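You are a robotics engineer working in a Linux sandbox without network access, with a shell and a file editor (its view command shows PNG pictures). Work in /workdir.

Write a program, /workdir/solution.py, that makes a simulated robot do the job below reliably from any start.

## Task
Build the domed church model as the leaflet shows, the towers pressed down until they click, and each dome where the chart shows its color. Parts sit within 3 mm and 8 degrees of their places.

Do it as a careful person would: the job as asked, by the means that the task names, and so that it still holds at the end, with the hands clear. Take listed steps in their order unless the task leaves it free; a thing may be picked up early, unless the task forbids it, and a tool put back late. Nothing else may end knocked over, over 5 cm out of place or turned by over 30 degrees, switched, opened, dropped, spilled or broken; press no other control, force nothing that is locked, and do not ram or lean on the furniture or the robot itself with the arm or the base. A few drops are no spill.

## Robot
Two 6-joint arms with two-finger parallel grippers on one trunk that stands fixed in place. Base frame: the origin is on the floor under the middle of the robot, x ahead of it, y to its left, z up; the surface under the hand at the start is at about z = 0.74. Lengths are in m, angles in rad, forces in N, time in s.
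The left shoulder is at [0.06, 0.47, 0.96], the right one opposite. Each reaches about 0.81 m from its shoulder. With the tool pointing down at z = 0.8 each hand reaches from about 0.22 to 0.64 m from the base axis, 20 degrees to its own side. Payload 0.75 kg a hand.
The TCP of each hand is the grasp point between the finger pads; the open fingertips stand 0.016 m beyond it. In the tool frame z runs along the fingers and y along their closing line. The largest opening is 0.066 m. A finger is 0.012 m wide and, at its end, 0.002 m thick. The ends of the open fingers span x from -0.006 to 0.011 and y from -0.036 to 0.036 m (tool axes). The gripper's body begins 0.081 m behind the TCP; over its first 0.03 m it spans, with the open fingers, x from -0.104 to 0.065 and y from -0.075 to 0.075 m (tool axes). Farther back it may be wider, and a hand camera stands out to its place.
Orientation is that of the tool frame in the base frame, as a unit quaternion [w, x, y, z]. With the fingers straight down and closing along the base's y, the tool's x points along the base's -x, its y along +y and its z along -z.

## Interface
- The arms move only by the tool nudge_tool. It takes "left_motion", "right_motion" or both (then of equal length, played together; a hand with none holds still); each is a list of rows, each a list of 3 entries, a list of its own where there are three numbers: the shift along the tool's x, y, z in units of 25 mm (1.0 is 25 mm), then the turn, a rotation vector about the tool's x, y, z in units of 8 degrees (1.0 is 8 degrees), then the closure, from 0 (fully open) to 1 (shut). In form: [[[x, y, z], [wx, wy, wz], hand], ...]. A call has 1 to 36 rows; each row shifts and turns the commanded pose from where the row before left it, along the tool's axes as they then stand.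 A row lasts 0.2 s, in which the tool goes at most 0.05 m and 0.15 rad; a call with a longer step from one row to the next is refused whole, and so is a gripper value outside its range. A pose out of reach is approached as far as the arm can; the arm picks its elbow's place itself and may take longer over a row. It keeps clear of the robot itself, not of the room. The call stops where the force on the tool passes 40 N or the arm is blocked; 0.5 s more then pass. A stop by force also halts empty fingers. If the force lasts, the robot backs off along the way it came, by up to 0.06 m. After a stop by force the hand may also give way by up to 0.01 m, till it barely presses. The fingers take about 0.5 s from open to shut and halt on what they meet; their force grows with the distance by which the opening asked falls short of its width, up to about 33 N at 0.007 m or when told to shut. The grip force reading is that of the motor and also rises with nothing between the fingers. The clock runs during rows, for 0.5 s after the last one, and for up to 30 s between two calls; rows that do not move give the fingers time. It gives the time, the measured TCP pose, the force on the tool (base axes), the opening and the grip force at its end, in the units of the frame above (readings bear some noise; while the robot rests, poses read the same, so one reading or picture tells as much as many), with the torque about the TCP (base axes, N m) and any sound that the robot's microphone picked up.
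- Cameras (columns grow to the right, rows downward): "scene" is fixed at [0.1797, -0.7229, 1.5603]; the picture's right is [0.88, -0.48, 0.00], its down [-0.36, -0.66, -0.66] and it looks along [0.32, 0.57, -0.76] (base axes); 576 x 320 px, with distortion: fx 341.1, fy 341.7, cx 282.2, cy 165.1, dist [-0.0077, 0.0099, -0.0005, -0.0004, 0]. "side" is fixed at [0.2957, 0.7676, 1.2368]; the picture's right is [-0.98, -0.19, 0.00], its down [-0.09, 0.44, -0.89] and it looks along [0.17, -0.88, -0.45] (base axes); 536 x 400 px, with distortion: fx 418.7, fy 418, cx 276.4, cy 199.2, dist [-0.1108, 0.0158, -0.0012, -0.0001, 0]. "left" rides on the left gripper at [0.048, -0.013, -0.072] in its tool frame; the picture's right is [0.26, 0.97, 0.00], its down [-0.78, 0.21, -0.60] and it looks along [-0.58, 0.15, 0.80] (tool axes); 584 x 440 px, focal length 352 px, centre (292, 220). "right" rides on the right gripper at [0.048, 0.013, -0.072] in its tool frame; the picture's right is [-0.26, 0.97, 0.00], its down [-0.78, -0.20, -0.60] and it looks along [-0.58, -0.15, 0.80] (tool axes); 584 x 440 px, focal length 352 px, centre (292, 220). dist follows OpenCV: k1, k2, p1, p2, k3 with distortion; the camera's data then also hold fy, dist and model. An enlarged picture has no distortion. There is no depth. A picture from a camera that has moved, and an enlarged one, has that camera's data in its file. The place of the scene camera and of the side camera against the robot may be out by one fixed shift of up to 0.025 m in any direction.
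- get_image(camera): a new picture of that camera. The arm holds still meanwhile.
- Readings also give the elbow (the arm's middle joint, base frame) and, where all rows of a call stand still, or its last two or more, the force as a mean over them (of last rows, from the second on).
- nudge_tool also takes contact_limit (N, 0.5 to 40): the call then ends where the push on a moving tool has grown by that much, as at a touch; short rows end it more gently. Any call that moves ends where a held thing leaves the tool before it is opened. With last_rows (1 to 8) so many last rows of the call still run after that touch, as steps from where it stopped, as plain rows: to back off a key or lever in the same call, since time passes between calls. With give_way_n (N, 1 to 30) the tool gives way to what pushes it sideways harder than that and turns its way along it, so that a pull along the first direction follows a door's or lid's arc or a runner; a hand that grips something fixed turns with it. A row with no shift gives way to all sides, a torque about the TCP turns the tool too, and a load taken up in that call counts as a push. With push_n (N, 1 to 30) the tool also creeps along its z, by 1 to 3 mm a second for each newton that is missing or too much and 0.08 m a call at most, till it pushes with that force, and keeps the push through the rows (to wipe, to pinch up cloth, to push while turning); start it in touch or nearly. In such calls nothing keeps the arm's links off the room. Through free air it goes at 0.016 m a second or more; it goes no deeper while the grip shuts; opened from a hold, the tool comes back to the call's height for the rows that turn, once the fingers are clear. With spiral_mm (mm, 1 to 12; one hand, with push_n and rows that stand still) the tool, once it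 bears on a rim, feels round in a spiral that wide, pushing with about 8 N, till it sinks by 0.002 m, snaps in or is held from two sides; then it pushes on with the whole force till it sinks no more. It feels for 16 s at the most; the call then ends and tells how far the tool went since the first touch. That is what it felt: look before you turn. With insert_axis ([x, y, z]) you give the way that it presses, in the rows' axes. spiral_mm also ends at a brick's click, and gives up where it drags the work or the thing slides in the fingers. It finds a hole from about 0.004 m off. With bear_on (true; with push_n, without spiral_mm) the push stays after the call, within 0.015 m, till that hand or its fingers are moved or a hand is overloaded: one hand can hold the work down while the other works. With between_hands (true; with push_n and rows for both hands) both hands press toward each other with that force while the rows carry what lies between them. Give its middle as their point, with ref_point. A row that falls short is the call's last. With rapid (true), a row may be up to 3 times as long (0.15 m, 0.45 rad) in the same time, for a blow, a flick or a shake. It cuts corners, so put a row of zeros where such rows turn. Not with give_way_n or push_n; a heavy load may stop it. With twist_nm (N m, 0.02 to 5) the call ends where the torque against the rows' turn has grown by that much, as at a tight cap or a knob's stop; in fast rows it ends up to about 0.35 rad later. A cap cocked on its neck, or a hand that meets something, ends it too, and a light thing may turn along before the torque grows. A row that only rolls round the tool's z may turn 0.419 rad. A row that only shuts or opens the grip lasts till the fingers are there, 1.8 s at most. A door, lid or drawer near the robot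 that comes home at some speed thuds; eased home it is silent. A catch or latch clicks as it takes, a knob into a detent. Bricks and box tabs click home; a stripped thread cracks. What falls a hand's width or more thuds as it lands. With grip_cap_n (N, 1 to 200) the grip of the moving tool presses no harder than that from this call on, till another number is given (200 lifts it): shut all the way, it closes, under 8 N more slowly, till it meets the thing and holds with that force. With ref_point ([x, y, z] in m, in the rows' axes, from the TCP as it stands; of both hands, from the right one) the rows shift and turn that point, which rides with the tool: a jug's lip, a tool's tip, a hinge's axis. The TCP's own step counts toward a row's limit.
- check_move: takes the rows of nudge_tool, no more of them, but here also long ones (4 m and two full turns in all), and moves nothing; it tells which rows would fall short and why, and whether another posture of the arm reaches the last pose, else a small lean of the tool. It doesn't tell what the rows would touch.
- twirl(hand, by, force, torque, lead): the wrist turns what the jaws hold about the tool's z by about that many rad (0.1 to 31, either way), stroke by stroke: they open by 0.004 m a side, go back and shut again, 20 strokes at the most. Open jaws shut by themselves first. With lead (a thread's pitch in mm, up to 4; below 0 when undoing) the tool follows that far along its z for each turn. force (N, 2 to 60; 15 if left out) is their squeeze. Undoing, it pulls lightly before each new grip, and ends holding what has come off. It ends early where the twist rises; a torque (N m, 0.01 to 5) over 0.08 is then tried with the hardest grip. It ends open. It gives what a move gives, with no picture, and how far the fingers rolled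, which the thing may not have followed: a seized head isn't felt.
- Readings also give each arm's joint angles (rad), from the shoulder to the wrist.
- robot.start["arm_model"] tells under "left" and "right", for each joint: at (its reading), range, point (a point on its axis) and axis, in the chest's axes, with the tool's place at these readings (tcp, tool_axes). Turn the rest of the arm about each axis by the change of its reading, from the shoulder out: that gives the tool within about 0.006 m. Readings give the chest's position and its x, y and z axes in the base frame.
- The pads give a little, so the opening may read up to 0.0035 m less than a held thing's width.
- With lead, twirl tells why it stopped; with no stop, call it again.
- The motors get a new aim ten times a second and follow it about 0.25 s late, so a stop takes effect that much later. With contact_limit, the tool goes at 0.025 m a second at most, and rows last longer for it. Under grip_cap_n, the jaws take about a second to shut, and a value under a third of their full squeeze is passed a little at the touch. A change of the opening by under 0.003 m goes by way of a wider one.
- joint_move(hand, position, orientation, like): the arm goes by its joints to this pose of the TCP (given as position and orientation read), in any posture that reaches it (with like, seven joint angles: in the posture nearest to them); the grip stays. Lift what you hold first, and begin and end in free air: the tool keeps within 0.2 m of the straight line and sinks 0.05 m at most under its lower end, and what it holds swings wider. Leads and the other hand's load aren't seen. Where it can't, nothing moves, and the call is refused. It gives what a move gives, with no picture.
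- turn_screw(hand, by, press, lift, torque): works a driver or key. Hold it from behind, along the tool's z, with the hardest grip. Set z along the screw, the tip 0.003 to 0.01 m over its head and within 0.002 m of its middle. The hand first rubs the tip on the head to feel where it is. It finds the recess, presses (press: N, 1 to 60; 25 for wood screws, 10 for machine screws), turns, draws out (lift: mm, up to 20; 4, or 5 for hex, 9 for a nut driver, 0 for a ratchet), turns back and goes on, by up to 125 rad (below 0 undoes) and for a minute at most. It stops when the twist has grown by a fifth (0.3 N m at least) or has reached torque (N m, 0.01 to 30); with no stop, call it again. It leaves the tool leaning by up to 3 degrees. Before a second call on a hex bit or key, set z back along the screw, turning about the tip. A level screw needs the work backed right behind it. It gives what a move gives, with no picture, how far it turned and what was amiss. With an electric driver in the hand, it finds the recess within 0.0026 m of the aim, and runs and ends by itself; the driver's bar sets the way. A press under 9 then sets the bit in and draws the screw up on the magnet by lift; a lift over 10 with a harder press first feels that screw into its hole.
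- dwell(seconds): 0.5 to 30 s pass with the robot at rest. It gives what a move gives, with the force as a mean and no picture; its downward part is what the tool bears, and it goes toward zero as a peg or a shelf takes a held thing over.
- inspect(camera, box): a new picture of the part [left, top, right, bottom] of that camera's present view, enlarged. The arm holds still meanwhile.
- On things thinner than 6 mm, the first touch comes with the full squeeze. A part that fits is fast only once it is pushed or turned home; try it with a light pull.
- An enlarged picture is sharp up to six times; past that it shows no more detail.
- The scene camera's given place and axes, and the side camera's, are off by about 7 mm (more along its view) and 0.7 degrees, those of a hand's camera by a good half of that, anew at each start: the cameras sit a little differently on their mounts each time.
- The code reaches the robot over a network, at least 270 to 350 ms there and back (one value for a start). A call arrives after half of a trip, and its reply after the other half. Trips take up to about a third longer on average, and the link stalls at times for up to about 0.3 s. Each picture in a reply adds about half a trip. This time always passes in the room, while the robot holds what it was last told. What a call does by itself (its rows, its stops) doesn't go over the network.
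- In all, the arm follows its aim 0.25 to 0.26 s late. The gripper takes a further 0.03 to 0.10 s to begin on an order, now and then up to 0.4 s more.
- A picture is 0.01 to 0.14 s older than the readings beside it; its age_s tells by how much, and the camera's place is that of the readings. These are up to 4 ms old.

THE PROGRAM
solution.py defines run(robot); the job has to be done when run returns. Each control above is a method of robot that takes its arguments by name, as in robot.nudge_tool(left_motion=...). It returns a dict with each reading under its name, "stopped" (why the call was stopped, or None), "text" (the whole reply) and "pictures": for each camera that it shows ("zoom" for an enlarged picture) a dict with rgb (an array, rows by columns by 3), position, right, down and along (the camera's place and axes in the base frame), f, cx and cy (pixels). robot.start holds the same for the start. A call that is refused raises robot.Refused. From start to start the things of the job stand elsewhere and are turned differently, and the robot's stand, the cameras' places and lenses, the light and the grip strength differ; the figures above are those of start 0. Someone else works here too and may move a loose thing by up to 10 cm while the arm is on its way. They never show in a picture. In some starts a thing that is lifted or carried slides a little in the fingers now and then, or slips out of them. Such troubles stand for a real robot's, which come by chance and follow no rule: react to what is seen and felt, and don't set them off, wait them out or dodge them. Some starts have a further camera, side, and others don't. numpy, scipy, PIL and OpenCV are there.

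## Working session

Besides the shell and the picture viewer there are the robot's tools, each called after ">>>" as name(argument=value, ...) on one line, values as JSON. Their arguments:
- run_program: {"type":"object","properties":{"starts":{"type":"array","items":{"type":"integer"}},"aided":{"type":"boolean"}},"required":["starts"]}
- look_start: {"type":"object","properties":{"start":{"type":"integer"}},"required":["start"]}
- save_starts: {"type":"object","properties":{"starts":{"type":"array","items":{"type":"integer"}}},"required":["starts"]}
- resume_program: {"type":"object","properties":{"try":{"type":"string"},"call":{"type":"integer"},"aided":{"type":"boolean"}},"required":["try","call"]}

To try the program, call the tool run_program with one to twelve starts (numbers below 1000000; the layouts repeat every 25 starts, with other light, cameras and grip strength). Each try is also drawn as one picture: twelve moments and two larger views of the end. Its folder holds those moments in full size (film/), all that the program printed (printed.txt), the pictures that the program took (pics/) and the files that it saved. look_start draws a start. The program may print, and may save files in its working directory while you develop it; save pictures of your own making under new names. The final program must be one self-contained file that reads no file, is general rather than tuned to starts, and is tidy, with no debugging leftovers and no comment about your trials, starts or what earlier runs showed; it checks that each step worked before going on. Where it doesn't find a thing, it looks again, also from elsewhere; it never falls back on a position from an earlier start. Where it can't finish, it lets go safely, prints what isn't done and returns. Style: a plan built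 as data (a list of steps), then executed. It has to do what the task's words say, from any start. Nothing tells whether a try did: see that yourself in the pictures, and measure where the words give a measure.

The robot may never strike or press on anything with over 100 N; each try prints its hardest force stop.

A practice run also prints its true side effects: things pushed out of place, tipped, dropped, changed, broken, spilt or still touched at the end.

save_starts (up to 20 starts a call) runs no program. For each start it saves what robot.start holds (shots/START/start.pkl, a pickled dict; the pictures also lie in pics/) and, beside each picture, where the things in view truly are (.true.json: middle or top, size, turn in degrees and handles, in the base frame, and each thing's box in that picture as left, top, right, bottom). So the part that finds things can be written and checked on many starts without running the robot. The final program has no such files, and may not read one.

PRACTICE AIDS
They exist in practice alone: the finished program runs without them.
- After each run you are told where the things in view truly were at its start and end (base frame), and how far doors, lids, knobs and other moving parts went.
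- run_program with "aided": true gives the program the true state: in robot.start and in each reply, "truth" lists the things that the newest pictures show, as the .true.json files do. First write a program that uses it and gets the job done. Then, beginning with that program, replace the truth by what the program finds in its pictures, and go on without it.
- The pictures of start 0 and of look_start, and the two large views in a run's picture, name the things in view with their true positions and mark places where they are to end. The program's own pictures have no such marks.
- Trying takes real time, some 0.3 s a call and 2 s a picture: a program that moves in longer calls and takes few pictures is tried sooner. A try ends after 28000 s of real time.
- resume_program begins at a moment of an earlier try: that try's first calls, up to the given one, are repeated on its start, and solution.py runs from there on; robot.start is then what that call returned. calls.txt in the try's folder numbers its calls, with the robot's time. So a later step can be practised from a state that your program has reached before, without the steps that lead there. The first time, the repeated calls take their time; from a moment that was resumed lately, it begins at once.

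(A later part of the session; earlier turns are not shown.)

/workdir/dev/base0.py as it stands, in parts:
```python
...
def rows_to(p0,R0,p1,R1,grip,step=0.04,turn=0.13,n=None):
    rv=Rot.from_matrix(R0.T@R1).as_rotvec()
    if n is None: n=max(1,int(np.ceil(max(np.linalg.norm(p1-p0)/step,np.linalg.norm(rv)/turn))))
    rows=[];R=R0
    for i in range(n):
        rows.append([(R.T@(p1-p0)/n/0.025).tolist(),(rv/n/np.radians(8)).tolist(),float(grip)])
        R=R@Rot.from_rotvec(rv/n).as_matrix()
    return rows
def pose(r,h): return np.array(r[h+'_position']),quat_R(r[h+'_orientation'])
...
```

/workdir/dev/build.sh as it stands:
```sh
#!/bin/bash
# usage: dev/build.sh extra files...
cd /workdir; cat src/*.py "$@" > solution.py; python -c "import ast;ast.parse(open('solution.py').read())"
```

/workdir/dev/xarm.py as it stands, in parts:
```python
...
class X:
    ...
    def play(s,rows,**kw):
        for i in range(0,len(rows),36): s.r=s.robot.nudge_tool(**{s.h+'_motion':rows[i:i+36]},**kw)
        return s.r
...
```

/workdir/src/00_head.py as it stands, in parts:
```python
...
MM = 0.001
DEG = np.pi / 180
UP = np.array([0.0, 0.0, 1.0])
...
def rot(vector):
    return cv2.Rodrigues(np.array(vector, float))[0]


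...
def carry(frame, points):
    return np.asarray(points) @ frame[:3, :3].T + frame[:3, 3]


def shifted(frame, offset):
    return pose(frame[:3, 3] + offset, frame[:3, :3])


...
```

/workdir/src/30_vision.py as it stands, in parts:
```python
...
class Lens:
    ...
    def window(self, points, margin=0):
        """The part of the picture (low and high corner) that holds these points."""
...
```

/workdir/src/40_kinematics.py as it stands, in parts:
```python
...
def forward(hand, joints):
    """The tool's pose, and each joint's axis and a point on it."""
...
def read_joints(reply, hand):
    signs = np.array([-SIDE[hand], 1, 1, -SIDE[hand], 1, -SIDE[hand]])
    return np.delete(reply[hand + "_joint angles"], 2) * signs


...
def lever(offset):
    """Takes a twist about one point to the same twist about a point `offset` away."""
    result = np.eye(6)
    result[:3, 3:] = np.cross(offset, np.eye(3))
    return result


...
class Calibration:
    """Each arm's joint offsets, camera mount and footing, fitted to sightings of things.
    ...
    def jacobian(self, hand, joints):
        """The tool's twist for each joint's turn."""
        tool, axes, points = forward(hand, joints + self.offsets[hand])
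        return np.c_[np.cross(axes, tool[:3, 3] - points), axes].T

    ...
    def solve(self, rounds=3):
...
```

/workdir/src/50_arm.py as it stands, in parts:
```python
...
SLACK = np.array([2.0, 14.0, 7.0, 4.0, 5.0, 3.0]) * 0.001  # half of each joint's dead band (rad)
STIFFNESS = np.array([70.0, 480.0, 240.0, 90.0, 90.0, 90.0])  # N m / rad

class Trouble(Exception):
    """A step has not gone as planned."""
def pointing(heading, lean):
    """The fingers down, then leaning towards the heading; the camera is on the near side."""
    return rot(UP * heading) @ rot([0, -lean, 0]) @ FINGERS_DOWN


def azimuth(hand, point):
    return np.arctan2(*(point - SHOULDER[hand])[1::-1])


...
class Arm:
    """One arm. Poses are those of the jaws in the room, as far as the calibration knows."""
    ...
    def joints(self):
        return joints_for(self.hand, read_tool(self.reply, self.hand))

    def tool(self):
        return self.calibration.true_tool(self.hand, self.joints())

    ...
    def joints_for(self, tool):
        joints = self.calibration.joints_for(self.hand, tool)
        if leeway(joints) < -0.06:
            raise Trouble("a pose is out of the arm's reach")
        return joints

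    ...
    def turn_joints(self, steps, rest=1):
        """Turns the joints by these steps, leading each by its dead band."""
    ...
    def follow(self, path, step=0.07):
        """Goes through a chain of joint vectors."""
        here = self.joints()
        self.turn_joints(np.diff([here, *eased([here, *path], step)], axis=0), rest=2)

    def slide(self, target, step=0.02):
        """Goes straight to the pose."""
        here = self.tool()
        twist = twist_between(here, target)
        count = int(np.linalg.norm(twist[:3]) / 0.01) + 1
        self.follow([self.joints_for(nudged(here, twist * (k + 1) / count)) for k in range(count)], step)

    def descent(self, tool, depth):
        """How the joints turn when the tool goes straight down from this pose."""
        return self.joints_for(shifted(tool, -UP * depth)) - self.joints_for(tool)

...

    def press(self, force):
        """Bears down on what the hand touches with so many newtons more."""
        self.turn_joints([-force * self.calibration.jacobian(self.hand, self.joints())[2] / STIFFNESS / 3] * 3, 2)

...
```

View /workdir/runs/025_start3/film.png

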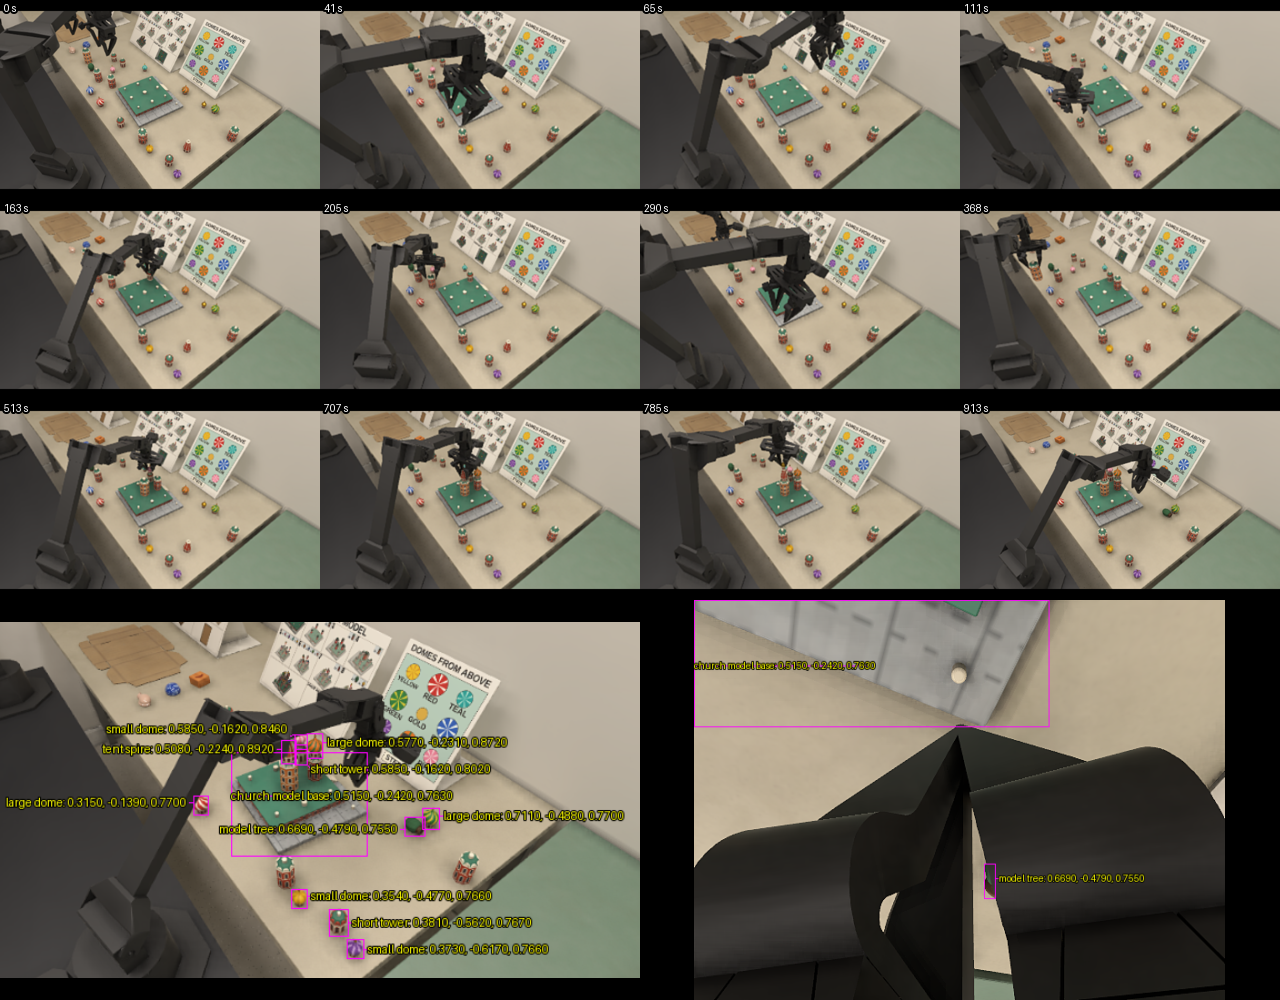

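```bash
cd /workdir && cp -r src src_old1 && python - <<'E'
import re
p='src/50_arm.py'; s=open(p).read()
a=s.index('    def descent(self, tool, depth):'); b=s.index('    def press(self, force):')
s=s[:a]+'''    def rates(self, point):
        """How a point of the tool moves for each joint's turn."""
        return (lever(self.tool()[:3, :3] @ point) @ self.calibration.jacobian(self.hand, self.joints()))[:3]

    def dip(self, point, depth):
        """The turn of the shoulder alone that lowers a point of the tool by so much."""
        return np.eye(6)[1] * -depth / self.rates(point)[2, 1]

    def descent(self, depth):
        """The turns of all joints that take the tool straight down by so much."""
        return self.joints_for(shifted(self.tool(), -UP * depth)) - self.joints_for(self.tool())

    def close_in(self, point, goal, tolerance, window):
        """Sets a point of the tool on course for the goal, at a height over it within the window.

        The joints move in jerks, but with only the shoulder turning the point keeps to one
        arc. Waist and wrist are flicked until that arc passes the goal within the tolerance.
        """
        low, high = window
        for attempt in range(40):
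            rates, gap = self.rates(point), goal - carry(self.tool(), point)
            fix = np.zeros(6)
            fix[[0, 1, 4]] = np.linalg.solve(rates[:, [0, 1, 4]], gap)
            aside = np.abs(fix) * np.linalg.norm(rates - np.outer(rates[:, 1], rates[2] / rates[2, 1]), axis=0)
            off, height = aside > tolerance * (1 + attempt / 25), -gap[2]
            if off.any():
                fix *= off * np.where(aside > 1.5 * MM, 1, 0.6)
                lift = self.dip(point, min(height - high, 0))
                self.turn_joints([fix - off * FLICK + lift, np.zeros(6), off * FLICK])
            elif not low < height < high:
                depth = np.clip(height - (low + 2 * high) / 3, -4 * MM, 4 * MM)
                self.turn_joints([self.dip(point, depth) / 2] * 2)
            else:
                return
        raise Trouble("the hand does not settle")

    def lower(self, point, touch, level, straight=False):
        """Lowers a point of the tool to the level; False if it is held up, as it may be from `touch` on."""
        step, owed = 2.4 * self.rates(point)[2, 1] ** 2 / STIFFNESS[1], 0
        while (height := carry(self.tool(), point)[2]) > level:
            if owed > (2.9 if height < touch else 8) * step:
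                return False
            self.turn_joints([self.descent(step) if straight else self.dip(point, step)])
            owed += step - height + carry(self.tool(), point)[2]
            if carry(self.tool(), point)[2] < height - step:
                owed = 0
        return True

    def trail(self):
        """How far the aims lie from the readings, and the lead, with the joints at ease."""
        return joints_for(self.hand, self.aim) - self.joints() - 0.4 * self.lead, 0.6 * self.lead

'''+s[b:]
s=s.replace('''STIFFNESS =''','''FLICK = np.array([4.0, 0, 0, 0, 8.0, 0]) * 0.001  # a turn that is sure to move waist and wrist (rad)
STIFFNESS =''')
open(p,'w').write(s)
E
cat > dev/x11.py <<'E'


import pickle
def run(robot):
    c=Calibration(robot.start); a=Arm(robot,'right',c); rng=np.random.default_rng(0); log=[]
    np.set_printoptions(precision=1,suppress=True,linewidth=220)
    tj=Arm.turn_joints; S={}
    def g(s,steps,rest=1):
        tj(s,steps,rest)
        if S:
            r=s.rates(S['pt']); e=carry(s.tool(),S['pt'])-S['goal']; m=rot(-UP*azimuth('right',S['goal']))@(e-r[:,1]*e[2]/r[2,1])/MM
            S['l'].append('%s[%.1f %.1f %.1f]'%('f' if len(steps)==3 else 'd' if len(steps)==2 else 'L',m[0],m[1],e[2]/MM))
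    Arm.turn_joints=g
    for p,lean in (([0.42,-0.25,0.88],10),([0.60,-0.02,0.88],38),([0.55,-0.1,0.92],25)):
        p=np.array(p); T=pose(p,pointing(azimuth('right',p),lean*DEG)); pt=np.array([-30*np.sin(lean*DEG)*-1,0,10+30*np.cos(lean*DEG)])*MM
        S.clear(); a.follow([a.joints_for(shifted(T,UP*0.03))])
        for k in range(5):
            S.clear(); a.slide(shifted(T,UP*0.011),0.01); t0=a.reply['t']
            S.update(pt=pt,goal=carry(T,pt)+np.r_[rng.normal(size=2)*MM,0],l=[])
            a.close_in(pt,S['goal'],0.45*MM,(1*MM,6*MM)); ok=a.lower(pt,S['goal'][2]+2*MM,S['goal'][2]-2*MM)
            print(lean,ok,'%.0fs'%(a.reply['t']-t0),*S['l'],file=open('trace.txt','a'))
E
dev/build.sh dev/x11.py
```

```text
(no output)
```

>>> run_program(starts=[3,5], aided=true)

```text
start 3: the program ran to its end; ended at 429 s after 277 calls; force stops 0; side effects: none; picture: runs/028_start3/film.png
truly, at the start (base frame, m): church model base middle [0.514, -0.242, 0.763], turned 84.0 degrees; small dome middle [0.354, -0.477, 0.766], turned -119.0 degrees; small dome middle [0.632, -0.044, 0.766], turned 156.0 degrees; small dome middle [0.373, -0.617, 0.766], turned -14.0 degrees; small dome middle [0.483, 0.048, 0.766], turned -179.0 degrees; large dome middle [0.315, -0.139, 0.77], turned -94.0 degrees; large dome middle [0.711, -0.488, 0.77], turned -74.0 degrees; large dome middle [0.312, -0.038, 0.77], turned -92.0 degrees; large dome middle [0.687, -0.315, 0.77], turned -24.0 degrees; tent spire middle [0.475, -0.558, 0.773], turned 159.0 degrees; top dome middle [0.693, -0.436, 0.763], turned 92.0 degrees; model tree middle [0.398, 0.138, 0.762], turned -98.0 degrees; short tower middle [0.557, 0.064, 0.767], turned -112.0 degrees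; short tower middle [0.33, -0.301, 0.767], turned -64.0 degrees; short tower middle [0.543, 0.14, 0.767], turned 79.0 degrees; short tower middle [0.381, -0.562, 0.767], turned -25.0 degrees
truly, at the end (base frame, m): church model base middle [0.514, -0.242, 0.763], turned 84.0 degrees; small dome middle [0.354, -0.477, 0.766], turned -119.0 degrees; small dome middle [0.632, -0.044, 0.766], turned 156.0 degrees; small dome middle [0.373, -0.617, 0.766], turned -14.0 degrees; small dome middle [0.483, 0.048, 0.766], turned -179.0 degrees; large dome middle [0.315, -0.139, 0.77], turned -94.0 degrees; large dome middle [0.711, -0.488, 0.77], turned -74.0 degrees; large dome middle [0.312, -0.038, 0.77], turned -92.0 degrees; large dome middle [0.687, -0.315, 0.77], turned -24.0 degrees; tent spire middle [0.475, -0.558, 0.773], turned 159.0 degrees; top dome middle [0.693, -0.436, 0.763], turned 92.0 degrees; model tree middle [0.398, 0.138, 0.762], turned -98.0 degrees; short tower middle [0.557, 0.064, 0.767], turned -112.0 degrees; short tower middle [0.33, -0.301, 0.767], turned -64.0 degrees; short tower middle [0.543, 0.14, 0.767], turned 79.0 degrees; short tower middle [0.381, -0.562, 0.767], turned -25.0 degrees

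start 5: the program ran to its end; ended at 553 s after 337 calls; force stops 0; side effects: none; picture: runs/028_start5/film.png
truly, at the start (base frame, m): church model base middle [0.53, 0.005, 0.763], turned -90.0 degrees; small dome middle [0.655, -0.361, 0.766], turned -74.0 degrees; small dome middle [0.314, 0.141, 0.766], turned 130.0 degrees; small dome middle [0.494, -0.334, 0.766], turned 87.0 degrees; small dome middle [0.619, 0.224, 0.766], turned -112.0 degrees; large dome middle [0.349, 0.073, 0.77], turned -154.0 degrees; large dome middle [0.403, -0.232, 0.77], turned -123.0 degrees; large dome middle [0.517, 0.194, 0.77], turned -114.0 degrees; large dome middle [0.335, -0.282, 0.77], turned 107.0 degrees; tent spire middle [0.628, -0.293, 0.773], turned -116.0 degrees; top dome middle [0.562, -0.42, 0.763], turned 49.0 degrees; model tree middle [0.441, 0.222, 0.762], turned -86.0 degrees; short tower middle [0.343, 0.345, 0.767], turned 15.0 degrees; short tower middle [0.355, -0.065, 0.767], turned 103.0 degrees; short tower middle [0.319, -0.006, 0.767], turned 100.0 degrees; short tower middle [0.321, -0.35, 0.767], turned -173.0 degrees
truly, at the end (base frame, m): church model base middle [0.53, 0.005, 0.763], turned -90.0 degrees; small dome middle [0.655, -0.361, 0.766], turned -74.0 degrees; small dome middle [0.314, 0.141, 0.766], turned 130.0 degrees; small dome middle [0.494, -0.334, 0.766], turned 87.0 degrees; small dome middle [0.619, 0.224, 0.766], turned -112.0 degrees; large dome middle [0.349, 0.073, 0.77], turned -154.0 degrees; large dome middle [0.403, -0.232, 0.77], turned -123.0 degrees; large dome middle [0.517, 0.194, 0.77], turned -114.0 degrees; large dome middle [0.335, -0.282, 0.77], turned 107.0 degrees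; tent spire middle [0.628, -0.293, 0.773], turned -116.0 degrees; top dome middle [0.562, -0.42, 0.763], turned 49.0 degrees; model tree middle [0.441, 0.222, 0.762], turned -86.0 degrees; short tower middle [0.343, 0.345, 0.767], turned 15.0 degrees; short tower middle [0.355, -0.065, 0.767], turned 103.0 degrees; short tower middle [0.319, -0.006, 0.767], turned 100.0 degrees; short tower middle [0.321, -0.35, 0.767], turned -173.0 degrees
```

```bash
cd /workdir && cat runs/028_start*/trace.txt
```

```text
10 True 28s f[-3.1 0.9 11.1] f[0.8 0.2 11.0] f[1.3 0.9 10.9] f[0.1 -0.3 10.4] d[-1.0 -0.2 7.7] f[0.9 0.9 7.1] f[-1.0 -0.4 6.5] f[-1.0 -0.1 6.4] f[0.6 0.1 6.6] f[-0.4 -0.6 5.2] L[-0.4 -0.6 5.2] L[-0.2 -0.5 4.8] L[0.1 -0.4 4.5] L[0.1 -0.4 4.2] L[-1.4 -0.4 1.3] L[-1.6 -0.3 0.6] L[-1.3 -0.1 -0.1] L[-0.3 -0.2 -0.0] L[-0.4 -0.3 -0.2] L[-1.3 -0.1 -3.8]
10 True 35s f[1.0 0.1 18.7] f[0.4 0.1 19.0] d[-0.6 0.3 12.3] f[-0.5 0.7 11.0] f[-0.1 -0.8 11.1] f[0.1 -0.7 11.2] f[0.3 0.6 11.3] d[1.1 0.2 9.7] f[-0.2 0.4 8.4] d[-0.9 0.9 5.1] f[1.1 0.5 5.3] f[0.1 0.9 5.6] f[-0.5 -0.6 5.9] L[-0.1 -0.3 6.1] L[-0.2 -0.5 4.9] L[-0.5 -0.1 3.0] L[-0.4 -0.1 3.1] L[-0.0 0.1 2.5] L[0.5 0.0 2.5] L[1.5 0.0 2.1] L[0.1 -0.1 -0.1] L[0.1 -0.2 -0.2] L[0.5 -0.1 -1.0] L[0.7 0.0 -1.7] L[-0.8 -0.3 -4.4]
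10 True 19s f[-0.9 -0.6 10.3] f[-3.0 0.3 10.3] f[0.2 0.7 11.2] f[-0.8 -1.0 11.4] f[1.5 0.3 12.4] f[-0.1 0.5 12.4] d[-0.4 0.1 4.6] L[-0.1 0.1 4.3] L[-0.2 0.3 4.1] L[0.5 0.7 1.2] L[0.7 0.9 0.0] L[0.9 1.2 -0.9] L[-0.8 1.0 -3.0]
10 True 47s f[2.7 -0.6 19.9] f[-0.3 0.4 19.4] d[-1.0 0.9 13.3] f[-0.2 -0.8 12.1] f[-0.2 -0.4 11.9] d[-0.4 0.9 9.4] f[0.1 -0.3 8.2] d[-1.1 -0.3 4.7] f[2.3 -0.4 4.9] f[-1.5 -0.3 5.8] f[0.9 0.7 8.6] f[-0.9 -0.8 8.9] f[-1.4 0.4 8.8] f[0.0 0.8 9.6] f[-1.0 -1.0 9.7] f[0.6 -0.2 9.9] d[1.2 0.6 5.0] f[-0.9 0.9 4.1] f[0.9 -0.6 8.2] f[-1.0 -0.4 8.3] f[1.0 0.1 9.0] f[1.0 0.1 9.4] f[0.3 -0.1 9.5] d[-0.8 -0.6 2.3] L[-0.6 -0.2 1.8] L[-0.8 -0.1 0.8] L[-0.8 -0.1 0.3] L[-0.5 0.3 -0.4] L[-0.4 0.6 -1.3] L[-0.5 0.6 -1.5] L[-2.1 0.2 -4.6]
10 True 25s f[-1.7 -0.1 11.4] f[0.9 0.1 12.0] f[0.7 -0.4 12.1] f[-0.7 -0.2 12.1] f[0.3 -0.3 12.4] d[-1.1 -0.4 4.3] f[0.1 -0.2 4.7] L[0.2 0.1 4.8] L[-0.0 0.5 4.6] L[-0.0 0.5 4.1] L[-0.3 0.5 3.6] L[-2.2 0.4 0.9] L[-1.6 0.5 1.0] L[-0.8 0.5 1.0] L[-1.0 0.9 -1.0] L[-0.9 0.9 -1.1] L[-0.3 0.9 -1.2] L[-2.0 0.7 -4.8]
38 True 19s f[-1.1 -1.8 4.0] f[-1.1 0.3 -0.7] f[-1.6 2.4 13.8] f[0.5 -1.5 18.1] f[0.4 0.1 18.7] d[0.1 -0.8 14.1] f[-0.3 -0.5 15.3] d[0.2 -0.4 10.7] d[0.2 -0.6 4.2] L[-0.1 0.2 1.7] L[0.5 0.3 1.8] L[0.7 1.8 -0.5] L[1.0 1.6 -2.1]
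38 True 18s f[0.3 -1.8 12.9] f[-0.2 1.9 13.4] f[-0.2 -0.8 13.9] f[0.0 0.1 15.0] d[0.4 0.6 11.1] f[0.6 -0.3 9.8] f[1.1 -0.3 5.0] f[0.1 0.4 3.9] L[-0.7 -0.4 3.3] L[-1.1 -0.3 3.0] L[-0.5 0.0 1.5] L[-1.7 0.2 -5.4]
38 True 35s f[-0.2 1.2 9.3] f[-0.9 1.3 10.6] f[-0.8 1.0 11.6] f[0.2 -1.4 9.3] f[-1.4 -0.8 13.1] f[1.4 0.3 15.7] f[0.6 1.5 17.2] f[0.5 0.8 16.9] f[-0.7 -0.2 15.8] f[0.7 1.4 18.6] f[-0.1 -1.5 18.8] f[-0.6 -0.2 18.0] d[-2.4 0.3 10.0] f[1.6 1.0 7.3] f[-0.2 1.1 7.6] f[-0.7 -1.4 4.3] f[-0.5 -0.6 4.5] L[-0.8 -0.2 5.0] L[0.3 1.5 5.6] L[-1.0 1.5 -0.3] L[-0.9 1.6 -0.7] L[0.1 1.4 -1.3] L[-1.1 1.3 -7.4]
38 True 14s f[-2.3 -2.3 7.3] f[0.4 -1.0 10.7] f[-0.5 1.4 10.7] f[1.4 -0.3 11.7] f[-0.4 0.1 13.3] d[0.1 0.2 13.0] d[0.0 0.2 4.9] L[-0.2 0.2 1.7] L[-0.8 0.2 -3.0]
38 True 30s f[-2.1 -1.4 15.1] f[2.7 1.3 26.8] f[-0.7 -0.5 21.1] f[0.1 0.7 21.3] f[-0.9 0.5 19.9] f[0.0 0.6 22.3] f[-0.4 -0.6 21.1] f[-1.5 -0.8 17.7] f[0.9 1.0 19.5] f[1.2 -0.4 23.3] f[-1.1 -0.2 22.4] f[1.0 -0.7 25.2] f[-0.8 0.6 23.9] f[-0.3 0.1 23.7] d[-0.3 0.5 16.1] d[-0.4 0.4 6.1] d[-0.5 0.7 5.7] L[-0.8 0.7 3.9] L[-1.3 0.8 -2.2]
25 True 23s f[-1.7 0.6 8.6] f[-2.1 -0.4 8.2] f[2.3 1.5 8.4] f[-2.3 -0.9 6.4] f[0.7 -1.0 8.3] f[1.3 -1.3 9.2] f[0.5 -0.0 9.0] d[-0.6 0.1 6.2] d[-0.3 0.7 5.6] f[-0.2 -0.4 5.5] L[-0.1 -0.4 5.4] L[1.1 -0.4 5.0] L[1.0 -0.5 2.0] L[0.5 -0.1 0.4] L[0.4 -0.0 -0.1] L[0.5 0.2 -3.1]
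25 True 21s f[1.7 -0.3 10.9] f[-0.4 -0.3 10.9] d[-0.9 -0.6 9.0] f[0.8 -0.3 7.6] f[-1.2 -0.1 6.4] f[1.5 0.3 7.3] f[-1.4 0.3 5.5] f[-0.1 0.5 6.2] d[-0.2 0.3 6.1] d[-0.1 0.4 5.9] L[-1.3 0.5 1.6] L[-1.1 0.5 1.6] L[-0.1 0.4 0.0] L[-0.0 0.4 -2.4]
25 True 23s f[-1.7 -1.0 8.6] f[0.9 -0.3 10.3] f[-0.9 0.1 8.5] f[0.7 0.1 9.4] f[-0.6 0.1 9.8] f[1.0 0.3 10.9] f[-0.2 0.5 10.5] d[-2.2 0.7 7.5] f[0.4 -1.8 6.9] f[0.2 2.3 6.4] f[0.2 -0.5 6.4] d[-0.2 0.1 2.1] L[-0.1 0.1 0.7] L[0.6 0.1 0.4] L[0.3 0.4 -2.8]
25 True 21s f[-0.1 -1.1 14.7] f[-0.2 -1.7 16.2] f[-0.4 -0.4 16.7] d[0.7 0.7 15.1] f[1.1 -0.1 12.3] f[-0.2 0.6 10.4] f[-0.1 0.1 10.3] d[0.1 0.1 6.0] d[0.5 1.6 6.1] f[0.6 -0.2 5.8] L[0.8 0.2 4.8] L[-0.6 0.5 1.0] L[-0.4 0.5 -0.8] L[-0.9 0.6 -3.7]
25 True 25s d[-0.6 -0.7 6.9] f[-1.6 -1.6 6.2] f[-1.4 0.0 5.9] f[0.5 1.1 6.3] f[-0.3 0.6 6.0] f[-1.2 0.3 5.6] f[1.2 1.1 5.5] f[0.5 0.7 6.9] f[0.2 -0.7 5.4] f[-1.2 -1.0 4.9] f[-0.6 -0.6 5.6] L[-0.9 0.1 6.0] L[-0.1 1.0 3.0] L[1.0 1.2 3.0] L[-0.4 1.8 0.4] L[-0.4 1.8 0.2] L[-0.4 2.0 -5.1]
10 True 38s f[-3.0 0.5 6.5] f[1.1 0.5 6.7] f[0.2 0.5 6.4] f[-0.5 0.0 6.3] d[-0.4 0.7 5.4] f[-1.1 -1.4 5.1] f[1.4 -0.5 5.5] f[-1.7 -0.1 5.2] f[0.9 -0.5 8.8] f[1.3 -0.5 10.0] f[-1.8 -0.3 9.6] f[0.5 -0.1 10.6] d[1.2 1.3 5.5] f[1.5 -0.6 5.0] f[-0.6 -0.8 4.6] f[-2.4 -0.7 7.3] f[1.0 -0.2 10.1] f[0.3 0.1 10.1] d[0.2 0.5 2.6] L[0.2 0.5 1.8] L[0.1 0.4 1.7] L[0.8 0.4 1.0] L[1.1 0.5 0.6] L[-0.7 0.6 -2.5]
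10 True 38s f[0.6 1.7 16.6] f[2.0 -0.5 18.0] f[0.6 0.1 17.9] f[0.5 1.1 18.2] f[-1.5 -0.4 18.2] f[1.3 0.1 19.3] f[-1.3 0.2 19.1] f[-0.7 0.4 19.7] f[1.3 0.5 20.5] f[-1.3 0.6 20.2] f[2.5 0.6 21.2] f[-0.6 0.1 20.8] d[-1.8 0.5 10.7] f[0.0 0.5 10.1] d[-0.4 0.3 6.3] d[-0.4 0.1 5.9] L[0.3 -0.0 5.2] L[1.0 -0.1 5.1] L[-0.5 -0.0 1.8] L[-0.4 -0.1 1.9] L[-0.3 -0.1 0.9] L[0.3 -0.1 0.9] L[0.8 -0.1 0.4] L[1.6 -0.2 0.3] L[-0.5 -0.1 -2.8]
10 True 48s f[-1.1 0.1 12.7] f[-0.4 0.0 13.0] d[-1.3 0.7 5.2] f[-2.1 -1.1 4.0] f[1.0 0.6 10.5] f[-0.7 -0.3 10.3] f[0.6 0.4 10.6] f[-1.4 0.3 10.3] f[0.7 0.4 11.1] f[-0.5 0.5 11.1] d[-1.8 0.9 1.9] f[0.9 -1.8 11.4] f[1.5 1.2 11.6] f[0.2 -0.7 11.7] d[0.0 1.5 -0.1] f[-0.2 -3.0 10.9] f[0.2 1.2 11.6] f[1.3 0.2 12.5] f[-0.3 0.3 12.4] d[-1.0 1.1 5.6] f[-0.1 0.1 5.6] L[0.5 0.2 5.5] L[-1.3 0.1 2.8] L[-0.7 0.1 2.8] L[-0.0 0.1 2.8] L[-1.5 0.3 0.7] L[-1.5 0.6 -0.0] L[-1.5 0.5 -0.3] L[-0.6 0.5 -1.1] L[-0.1 1.0 -1.1] L[0.5 1.7 -2.2]
10 True 35s f[2.1 0.3 15.2] f[-0.9 0.5 15.4] f[1.4 0.9 16.2] f[1.3 0.3 16.7] f[-1.8 0.4 16.8] f[0.1 0.6 17.5] f[0.9 -0.9 18.0] f[0.9 -0.3 18.3] f[0.1 0.5 18.5] d[0.8 0.9 10.3] f[-0.6 0.5 8.9] d[-1.2 0.7 5.0] f[0.3 -0.5 5.2] L[0.2 -0.8 5.3] L[0.2 -0.8 5.2] L[0.5 -0.1 5.1] L[-1.0 -0.0 2.3] L[-0.3 0.0 2.3] L[0.2 0.2 2.2] L[0.4 -0.4 0.3] L[0.4 -0.5 -0.2] L[1.0 -0.4 -1.1] L[0.7 -0.8 -3.6]
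10 True 37s f[-1.8 0.2 13.0] f[-0.1 -0.1 13.5] d[-1.2 0.1 4.6] f[0.9 0.2 5.1] f[-0.6 -0.4 7.7] f[-0.0 -0.1 8.1] d[0.2 0.7 5.5] f[-0.3 -1.1 5.6] f[-0.6 -1.3 5.5] f[-1.7 -0.6 5.4] f[1.7 1.4 5.8] f[0.8 -0.7 6.7] f[-0.5 -0.3 6.9] d[-1.2 0.3 3.0] f[0.3 1.2 7.8] f[0.4 -0.1 8.3] d[-0.2 -0.2 2.2] L[-0.1 -0.2 2.1] L[-1.6 0.5 0.1] L[-0.5 0.4 0.1] L[-0.4 -0.1 -0.4] L[0.1 -0.1 -0.6] L[0.8 -0.1 -1.8] L[0.8 0.5 -2.3]
38 True 23s f[-1.2 -0.9 7.2] f[0.6 -0.9 7.5] f[-1.2 -0.8 7.0] f[-0.1 0.8 8.6] f[-1.9 0.4 7.5] f[1.8 0.1 11.0] f[-0.6 -0.0 7.8] f[-1.2 -0.2 8.0] f[0.5 0.6 9.7] d[-0.9 0.3 8.9] f[0.6 0.5 9.2] d[0.3 0.5 1.3] L[0.2 0.4 -1.8] L[0.2 0.0 -2.1]
38 False 17s f[1.1 0.4 11.7] f[-0.4 0.3 14.9] d[-0.1 -0.1 11.8] d[0.8 0.4 7.1] f[0.1 0.5 0.8] d[1.2 0.1 5.8] f[0.5 0.3 2.5] L[-0.2 0.2 2.1] L[-1.3 0.2 1.0] L[-1.1 0.3 0.5] L[-0.7 0.6 -0.1]
38 True 25s f[-0.5 1.3 6.0] f[-2.2 0.1 6.6] f[-1.3 0.6 7.3] f[-1.6 -1.3 7.8] f[0.4 -0.1 9.5] d[0.4 0.6 8.0] f[0.9 0.3 7.6] f[2.8 0.7 9.1] f[-0.9 -1.1 6.4] f[0.5 0.1 7.5] d[-0.7 0.0 2.0] f[0.2 0.3 3.0] L[-1.1 -0.1 3.0] L[-0.1 0.6 -0.7] L[-0.3 0.2 -1.1] L[-1.6 0.1 -5.6]
38 True 36s f[-0.2 -0.1 14.1] d[-0.2 0.1 14.6] d[0.4 1.2 12.1] f[-0.9 -0.4 8.7] f[-0.5 -0.1 8.3] d[0.3 0.2 7.5] d[-0.1 0.4 -1.6] d[1.2 0.5 -0.9] f[-0.4 0.7 10.9] f[-2.0 0.2 11.4] f[1.9 0.8 16.1] f[-0.7 -0.3 13.3] f[1.3 -0.6 15.6] f[-0.2 -0.6 15.2] d[-0.8 -0.0 9.8] f[0.9 0.4 11.0] f[0.4 -0.3 6.4] d[-0.3 -0.3 4.5] L[-0.1 -0.3 4.1] L[-1.9 -0.1 -1.3] L[-1.5 -0.1 -1.3] L[-0.8 -0.0 -1.4] L[-0.5 -0.2 -4.9]
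38 True 30s f[-1.6 1.2 7.7] f[0.4 -1.8 8.5] f[-1.8 -0.5 7.9] f[1.3 0.1 9.0] f[0.5 0.2 12.2] f[0.2 0.4 12.3] d[-0.4 1.2 10.2] f[-0.5 -0.6 6.9] f[-0.3 0.7 7.7] f[-0.1 0.1 7.6] d[0.4 1.3 4.1] f[-0.3 -1.4 7.4] f[0.3 -0.8 7.7] f[0.0 1.1 6.1] f[-0.6 -0.1 5.7] L[-0.8 0.4 1.9] L[0.4 0.5 2.2] L[0.5 0.5 -0.1] L[-0.1 0.6 -7.2]
25 True 39s f[-3.4 0.2 9.1] f[1.6 0.5 9.7] f[-0.8 0.8 8.6] f[-1.2 -1.4 8.4] f[-0.5 1.5 6.8] f[-2.7 -1.4 6.3] f[2.2 -1.5 8.3] f[-1.1 -0.5 8.6] f[1.3 0.5 8.9] f[0.8 1.1 8.6] f[-0.5 2.0 7.1] f[-1.1 -1.5 6.7] f[-0.9 -1.6 7.1] f[0.3 3.5 6.3] f[-1.2 -2.7 5.8] f[1.0 -1.3 5.6] f[0.4 0.5 5.3] L[-0.7 0.4 5.0] L[-0.4 0.5 5.0] L[-0.4 0.5 4.9] L[0.1 1.7 4.6] L[-0.9 1.9 -0.4] L[-0.4 2.0 -0.2] L[-0.1 1.9 -0.5] L[-0.3 1.4 -5.6]
25 True 36s f[2.4 2.1 16.6] f[0.2 -1.4 16.9] f[-1.0 0.1 16.6] f[0.7 0.4 19.4] f[-1.3 0.6 17.2] f[-1.1 -1.4 17.9] f[0.6 -0.6 20.3] f[0.3 1.0 19.0] f[-0.9 -2.4 19.6] f[0.1 0.9 24.3] f[1.6 1.0 25.2] f[0.5 0.5 23.1] d[-1.2 0.6 15.6] f[0.7 0.8 13.6] f[0.1 0.1 12.4] d[-0.1 -0.6 9.5] d[-1.1 -0.7 4.3] f[0.7 0.6 4.9] L[0.8 0.6 4.9] L[-1.0 0.9 0.2] L[-0.6 0.8 -1.5] L[-0.4 0.9 -1.6] L[-0.4 0.9 -3.9]
25 True 20s f[-1.8 -2.0 8.5] f[0.2 2.2 9.9] f[-1.8 0.6 9.5] f[1.6 -1.5 12.3] f[0.0 -1.5 12.0] f[-0.0 1.0 12.4] f[-0.1 0.7 12.8] f[-0.5 -0.6 12.9] d[0.1 0.3 9.1] d[0.3 0.4 3.3] L[-0.3 0.6 0.6] L[-0.4 1.6 -1.3] L[-0.5 1.5 -2.3]
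25 True 36s f[2.9 -1.4 13.8] f[-1.9 -0.5 13.4] f[0.3 0.9 14.3] f[-0.1 -1.2 15.6] f[0.2 0.7 16.3] f[0.3 -0.8 16.8] f[1.1 -0.3 17.9] f[1.4 -0.4 18.6] f[1.9 1.2 21.1] f[-2.6 -0.4 18.1] f[0.5 -0.0 19.8] d[1.9 0.3 12.4] f[-1.4 0.7 7.8] f[1.2 0.6 8.1] f[0.4 -0.2 7.2] d[-1.8 0.5 5.9] f[1.4 0.4 6.4] f[-0.0 0.5 3.7] L[-0.6 0.4 2.1] L[-3.2 0.7 -0.3] L[-2.3 0.7 -1.6] L[-1.9 0.8 -5.1]
25 True 42s f[1.1 -0.3 10.2] f[-2.8 -0.1 9.0] f[-1.0 0.1 10.9] f[-0.4 0.4 11.5] d[-0.9 -0.4 6.8] f[1.6 0.8 6.1] f[-0.8 -0.4 3.2] f[0.4 -0.4 6.6] d[-0.7 0.5 6.3] f[-1.0 0.7 6.3] f[2.3 -0.9 6.9] f[-3.8 -0.7 2.9] f[0.9 0.4 9.0] f[0.9 0.7 10.4] f[0.5 0.1 11.2] d[-0.4 0.8 5.5] f[0.8 -0.6 5.8] f[0.2 0.8 4.6] f[0.7 -1.4 4.8] f[-0.6 1.2 4.8] f[0.2 -1.7 10.7] f[0.6 -0.3 11.5] d[-0.1 0.5 10.4] d[-0.1 0.6 5.7] L[-1.0 -0.1 -0.7] L[-1.2 0.8 -4.0]
```

```bash
cd /workdir && cat > dev/x12.py <<'E'


import pickle
def run(robot):
    c=Calibration(robot.start); a=Arm(robot,'right',c); out=[]
    for p,lean in (([0.42,-0.25,0.93],10),([0.55,-0.1,0.95],25)):
        p=np.array(p); T=pose(p,pointing(azimuth('right',p),lean*DEG))
        a.follow([a.joints_for(shifted(T,UP*0.03))]); a.slide(T,0.008)
        q=joints_for('right',a.aim); log=[]
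        for e in [np.zeros(6)]*6+[np.eye(6)[1]*2.5e-3]*22+[np.zeros(6)]*3+[np.eye(6)[2]*2.5e-3]*14:
            q=q+e; a.play(list(a.rows_to(forward('right',q)[0])),1); log.append((joints_for('right',a.aim),a.joints(),read_joints(a.reply,'right'),a.reply['right_ft_force'],a.reply['right_ft_torque'],a.reply['right_position'],a.reply['right_orientation']))
        out.append(log)
    pickle.dump(out,open('log.pkl','wb'))
E
dev/build.sh dev/x12.py
```

```text
(no output)
```

>>> run_program(starts=[5], aided=true)

```text
start 5: the program ran to its end; ended at 135 s after 94 calls; force stops 0; side effects: none; picture: runs/029_start5/film.png
truly, at the start (base frame, m): church model base middle [0.53, 0.005, 0.763], turned -90.0 degrees; small dome middle [0.655, -0.361, 0.766], turned -74.0 degrees; small dome middle [0.314, 0.141, 0.766], turned 130.0 degrees; small dome middle [0.494, -0.334, 0.766], turned 87.0 degrees; small dome middle [0.619, 0.224, 0.766], turned -112.0 degrees; large dome middle [0.349, 0.073, 0.77], turned -154.0 degrees; large dome middle [0.403, -0.232, 0.77], turned -123.0 degrees; large dome middle [0.517, 0.194, 0.77], turned -114.0 degrees; large dome middle [0.335, -0.282, 0.77], turned 107.0 degrees; tent spire middle [0.628, -0.293, 0.773], turned -116.0 degrees; top dome middle [0.562, -0.42, 0.763], turned 49.0 degrees; model tree middle [0.441, 0.222, 0.762], turned -86.0 degrees; short tower middle [0.343, 0.345, 0.767], turned 15.0 degrees; short tower middle [0.355, -0.065, 0.767], turned 103.0 degrees; short tower middle [0.319, -0.006, 0.767], turned 100.0 degrees; short tower middle [0.321, -0.35, 0.767], turned -173.0 degrees
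truly, at the end (base frame, m): church model base middle [0.53, 0.005, 0.763], turned -90.0 degrees; small dome middle [0.655, -0.361, 0.766], turned -74.0 degrees; small dome middle [0.314, 0.141, 0.766], turned 130.0 degrees; small dome middle [0.494, -0.334, 0.766], turned 87.0 degrees; small dome middle [0.619, 0.224, 0.766], turned -112.0 degrees; large dome middle [0.349, 0.073, 0.77], turned -154.0 degrees; large dome middle [0.403, -0.232, 0.77], turned -123.0 degrees; large dome middle [0.517, 0.194, 0.77], turned -114.0 degrees; large dome middle [0.335, -0.282, 0.77], turned 107.0 degrees; tent spire middle [0.628, -0.293, 0.773], turned -116.0 degrees; top dome middle [0.562, -0.42, 0.763], turned 49.0 degrees; model tree middle [0.441, 0.222, 0.762], turned -86.0 degrees; short tower middle [0.343, 0.345, 0.767], turned 15.0 degrees; short tower middle [0.355, -0.065, 0.767], turned 103.0 degrees; short tower middle [0.319, -0.006, 0.767], turned 100.0 degrees; short tower middle [0.321, -0.35, 0.767], turned -173.0 degrees
```

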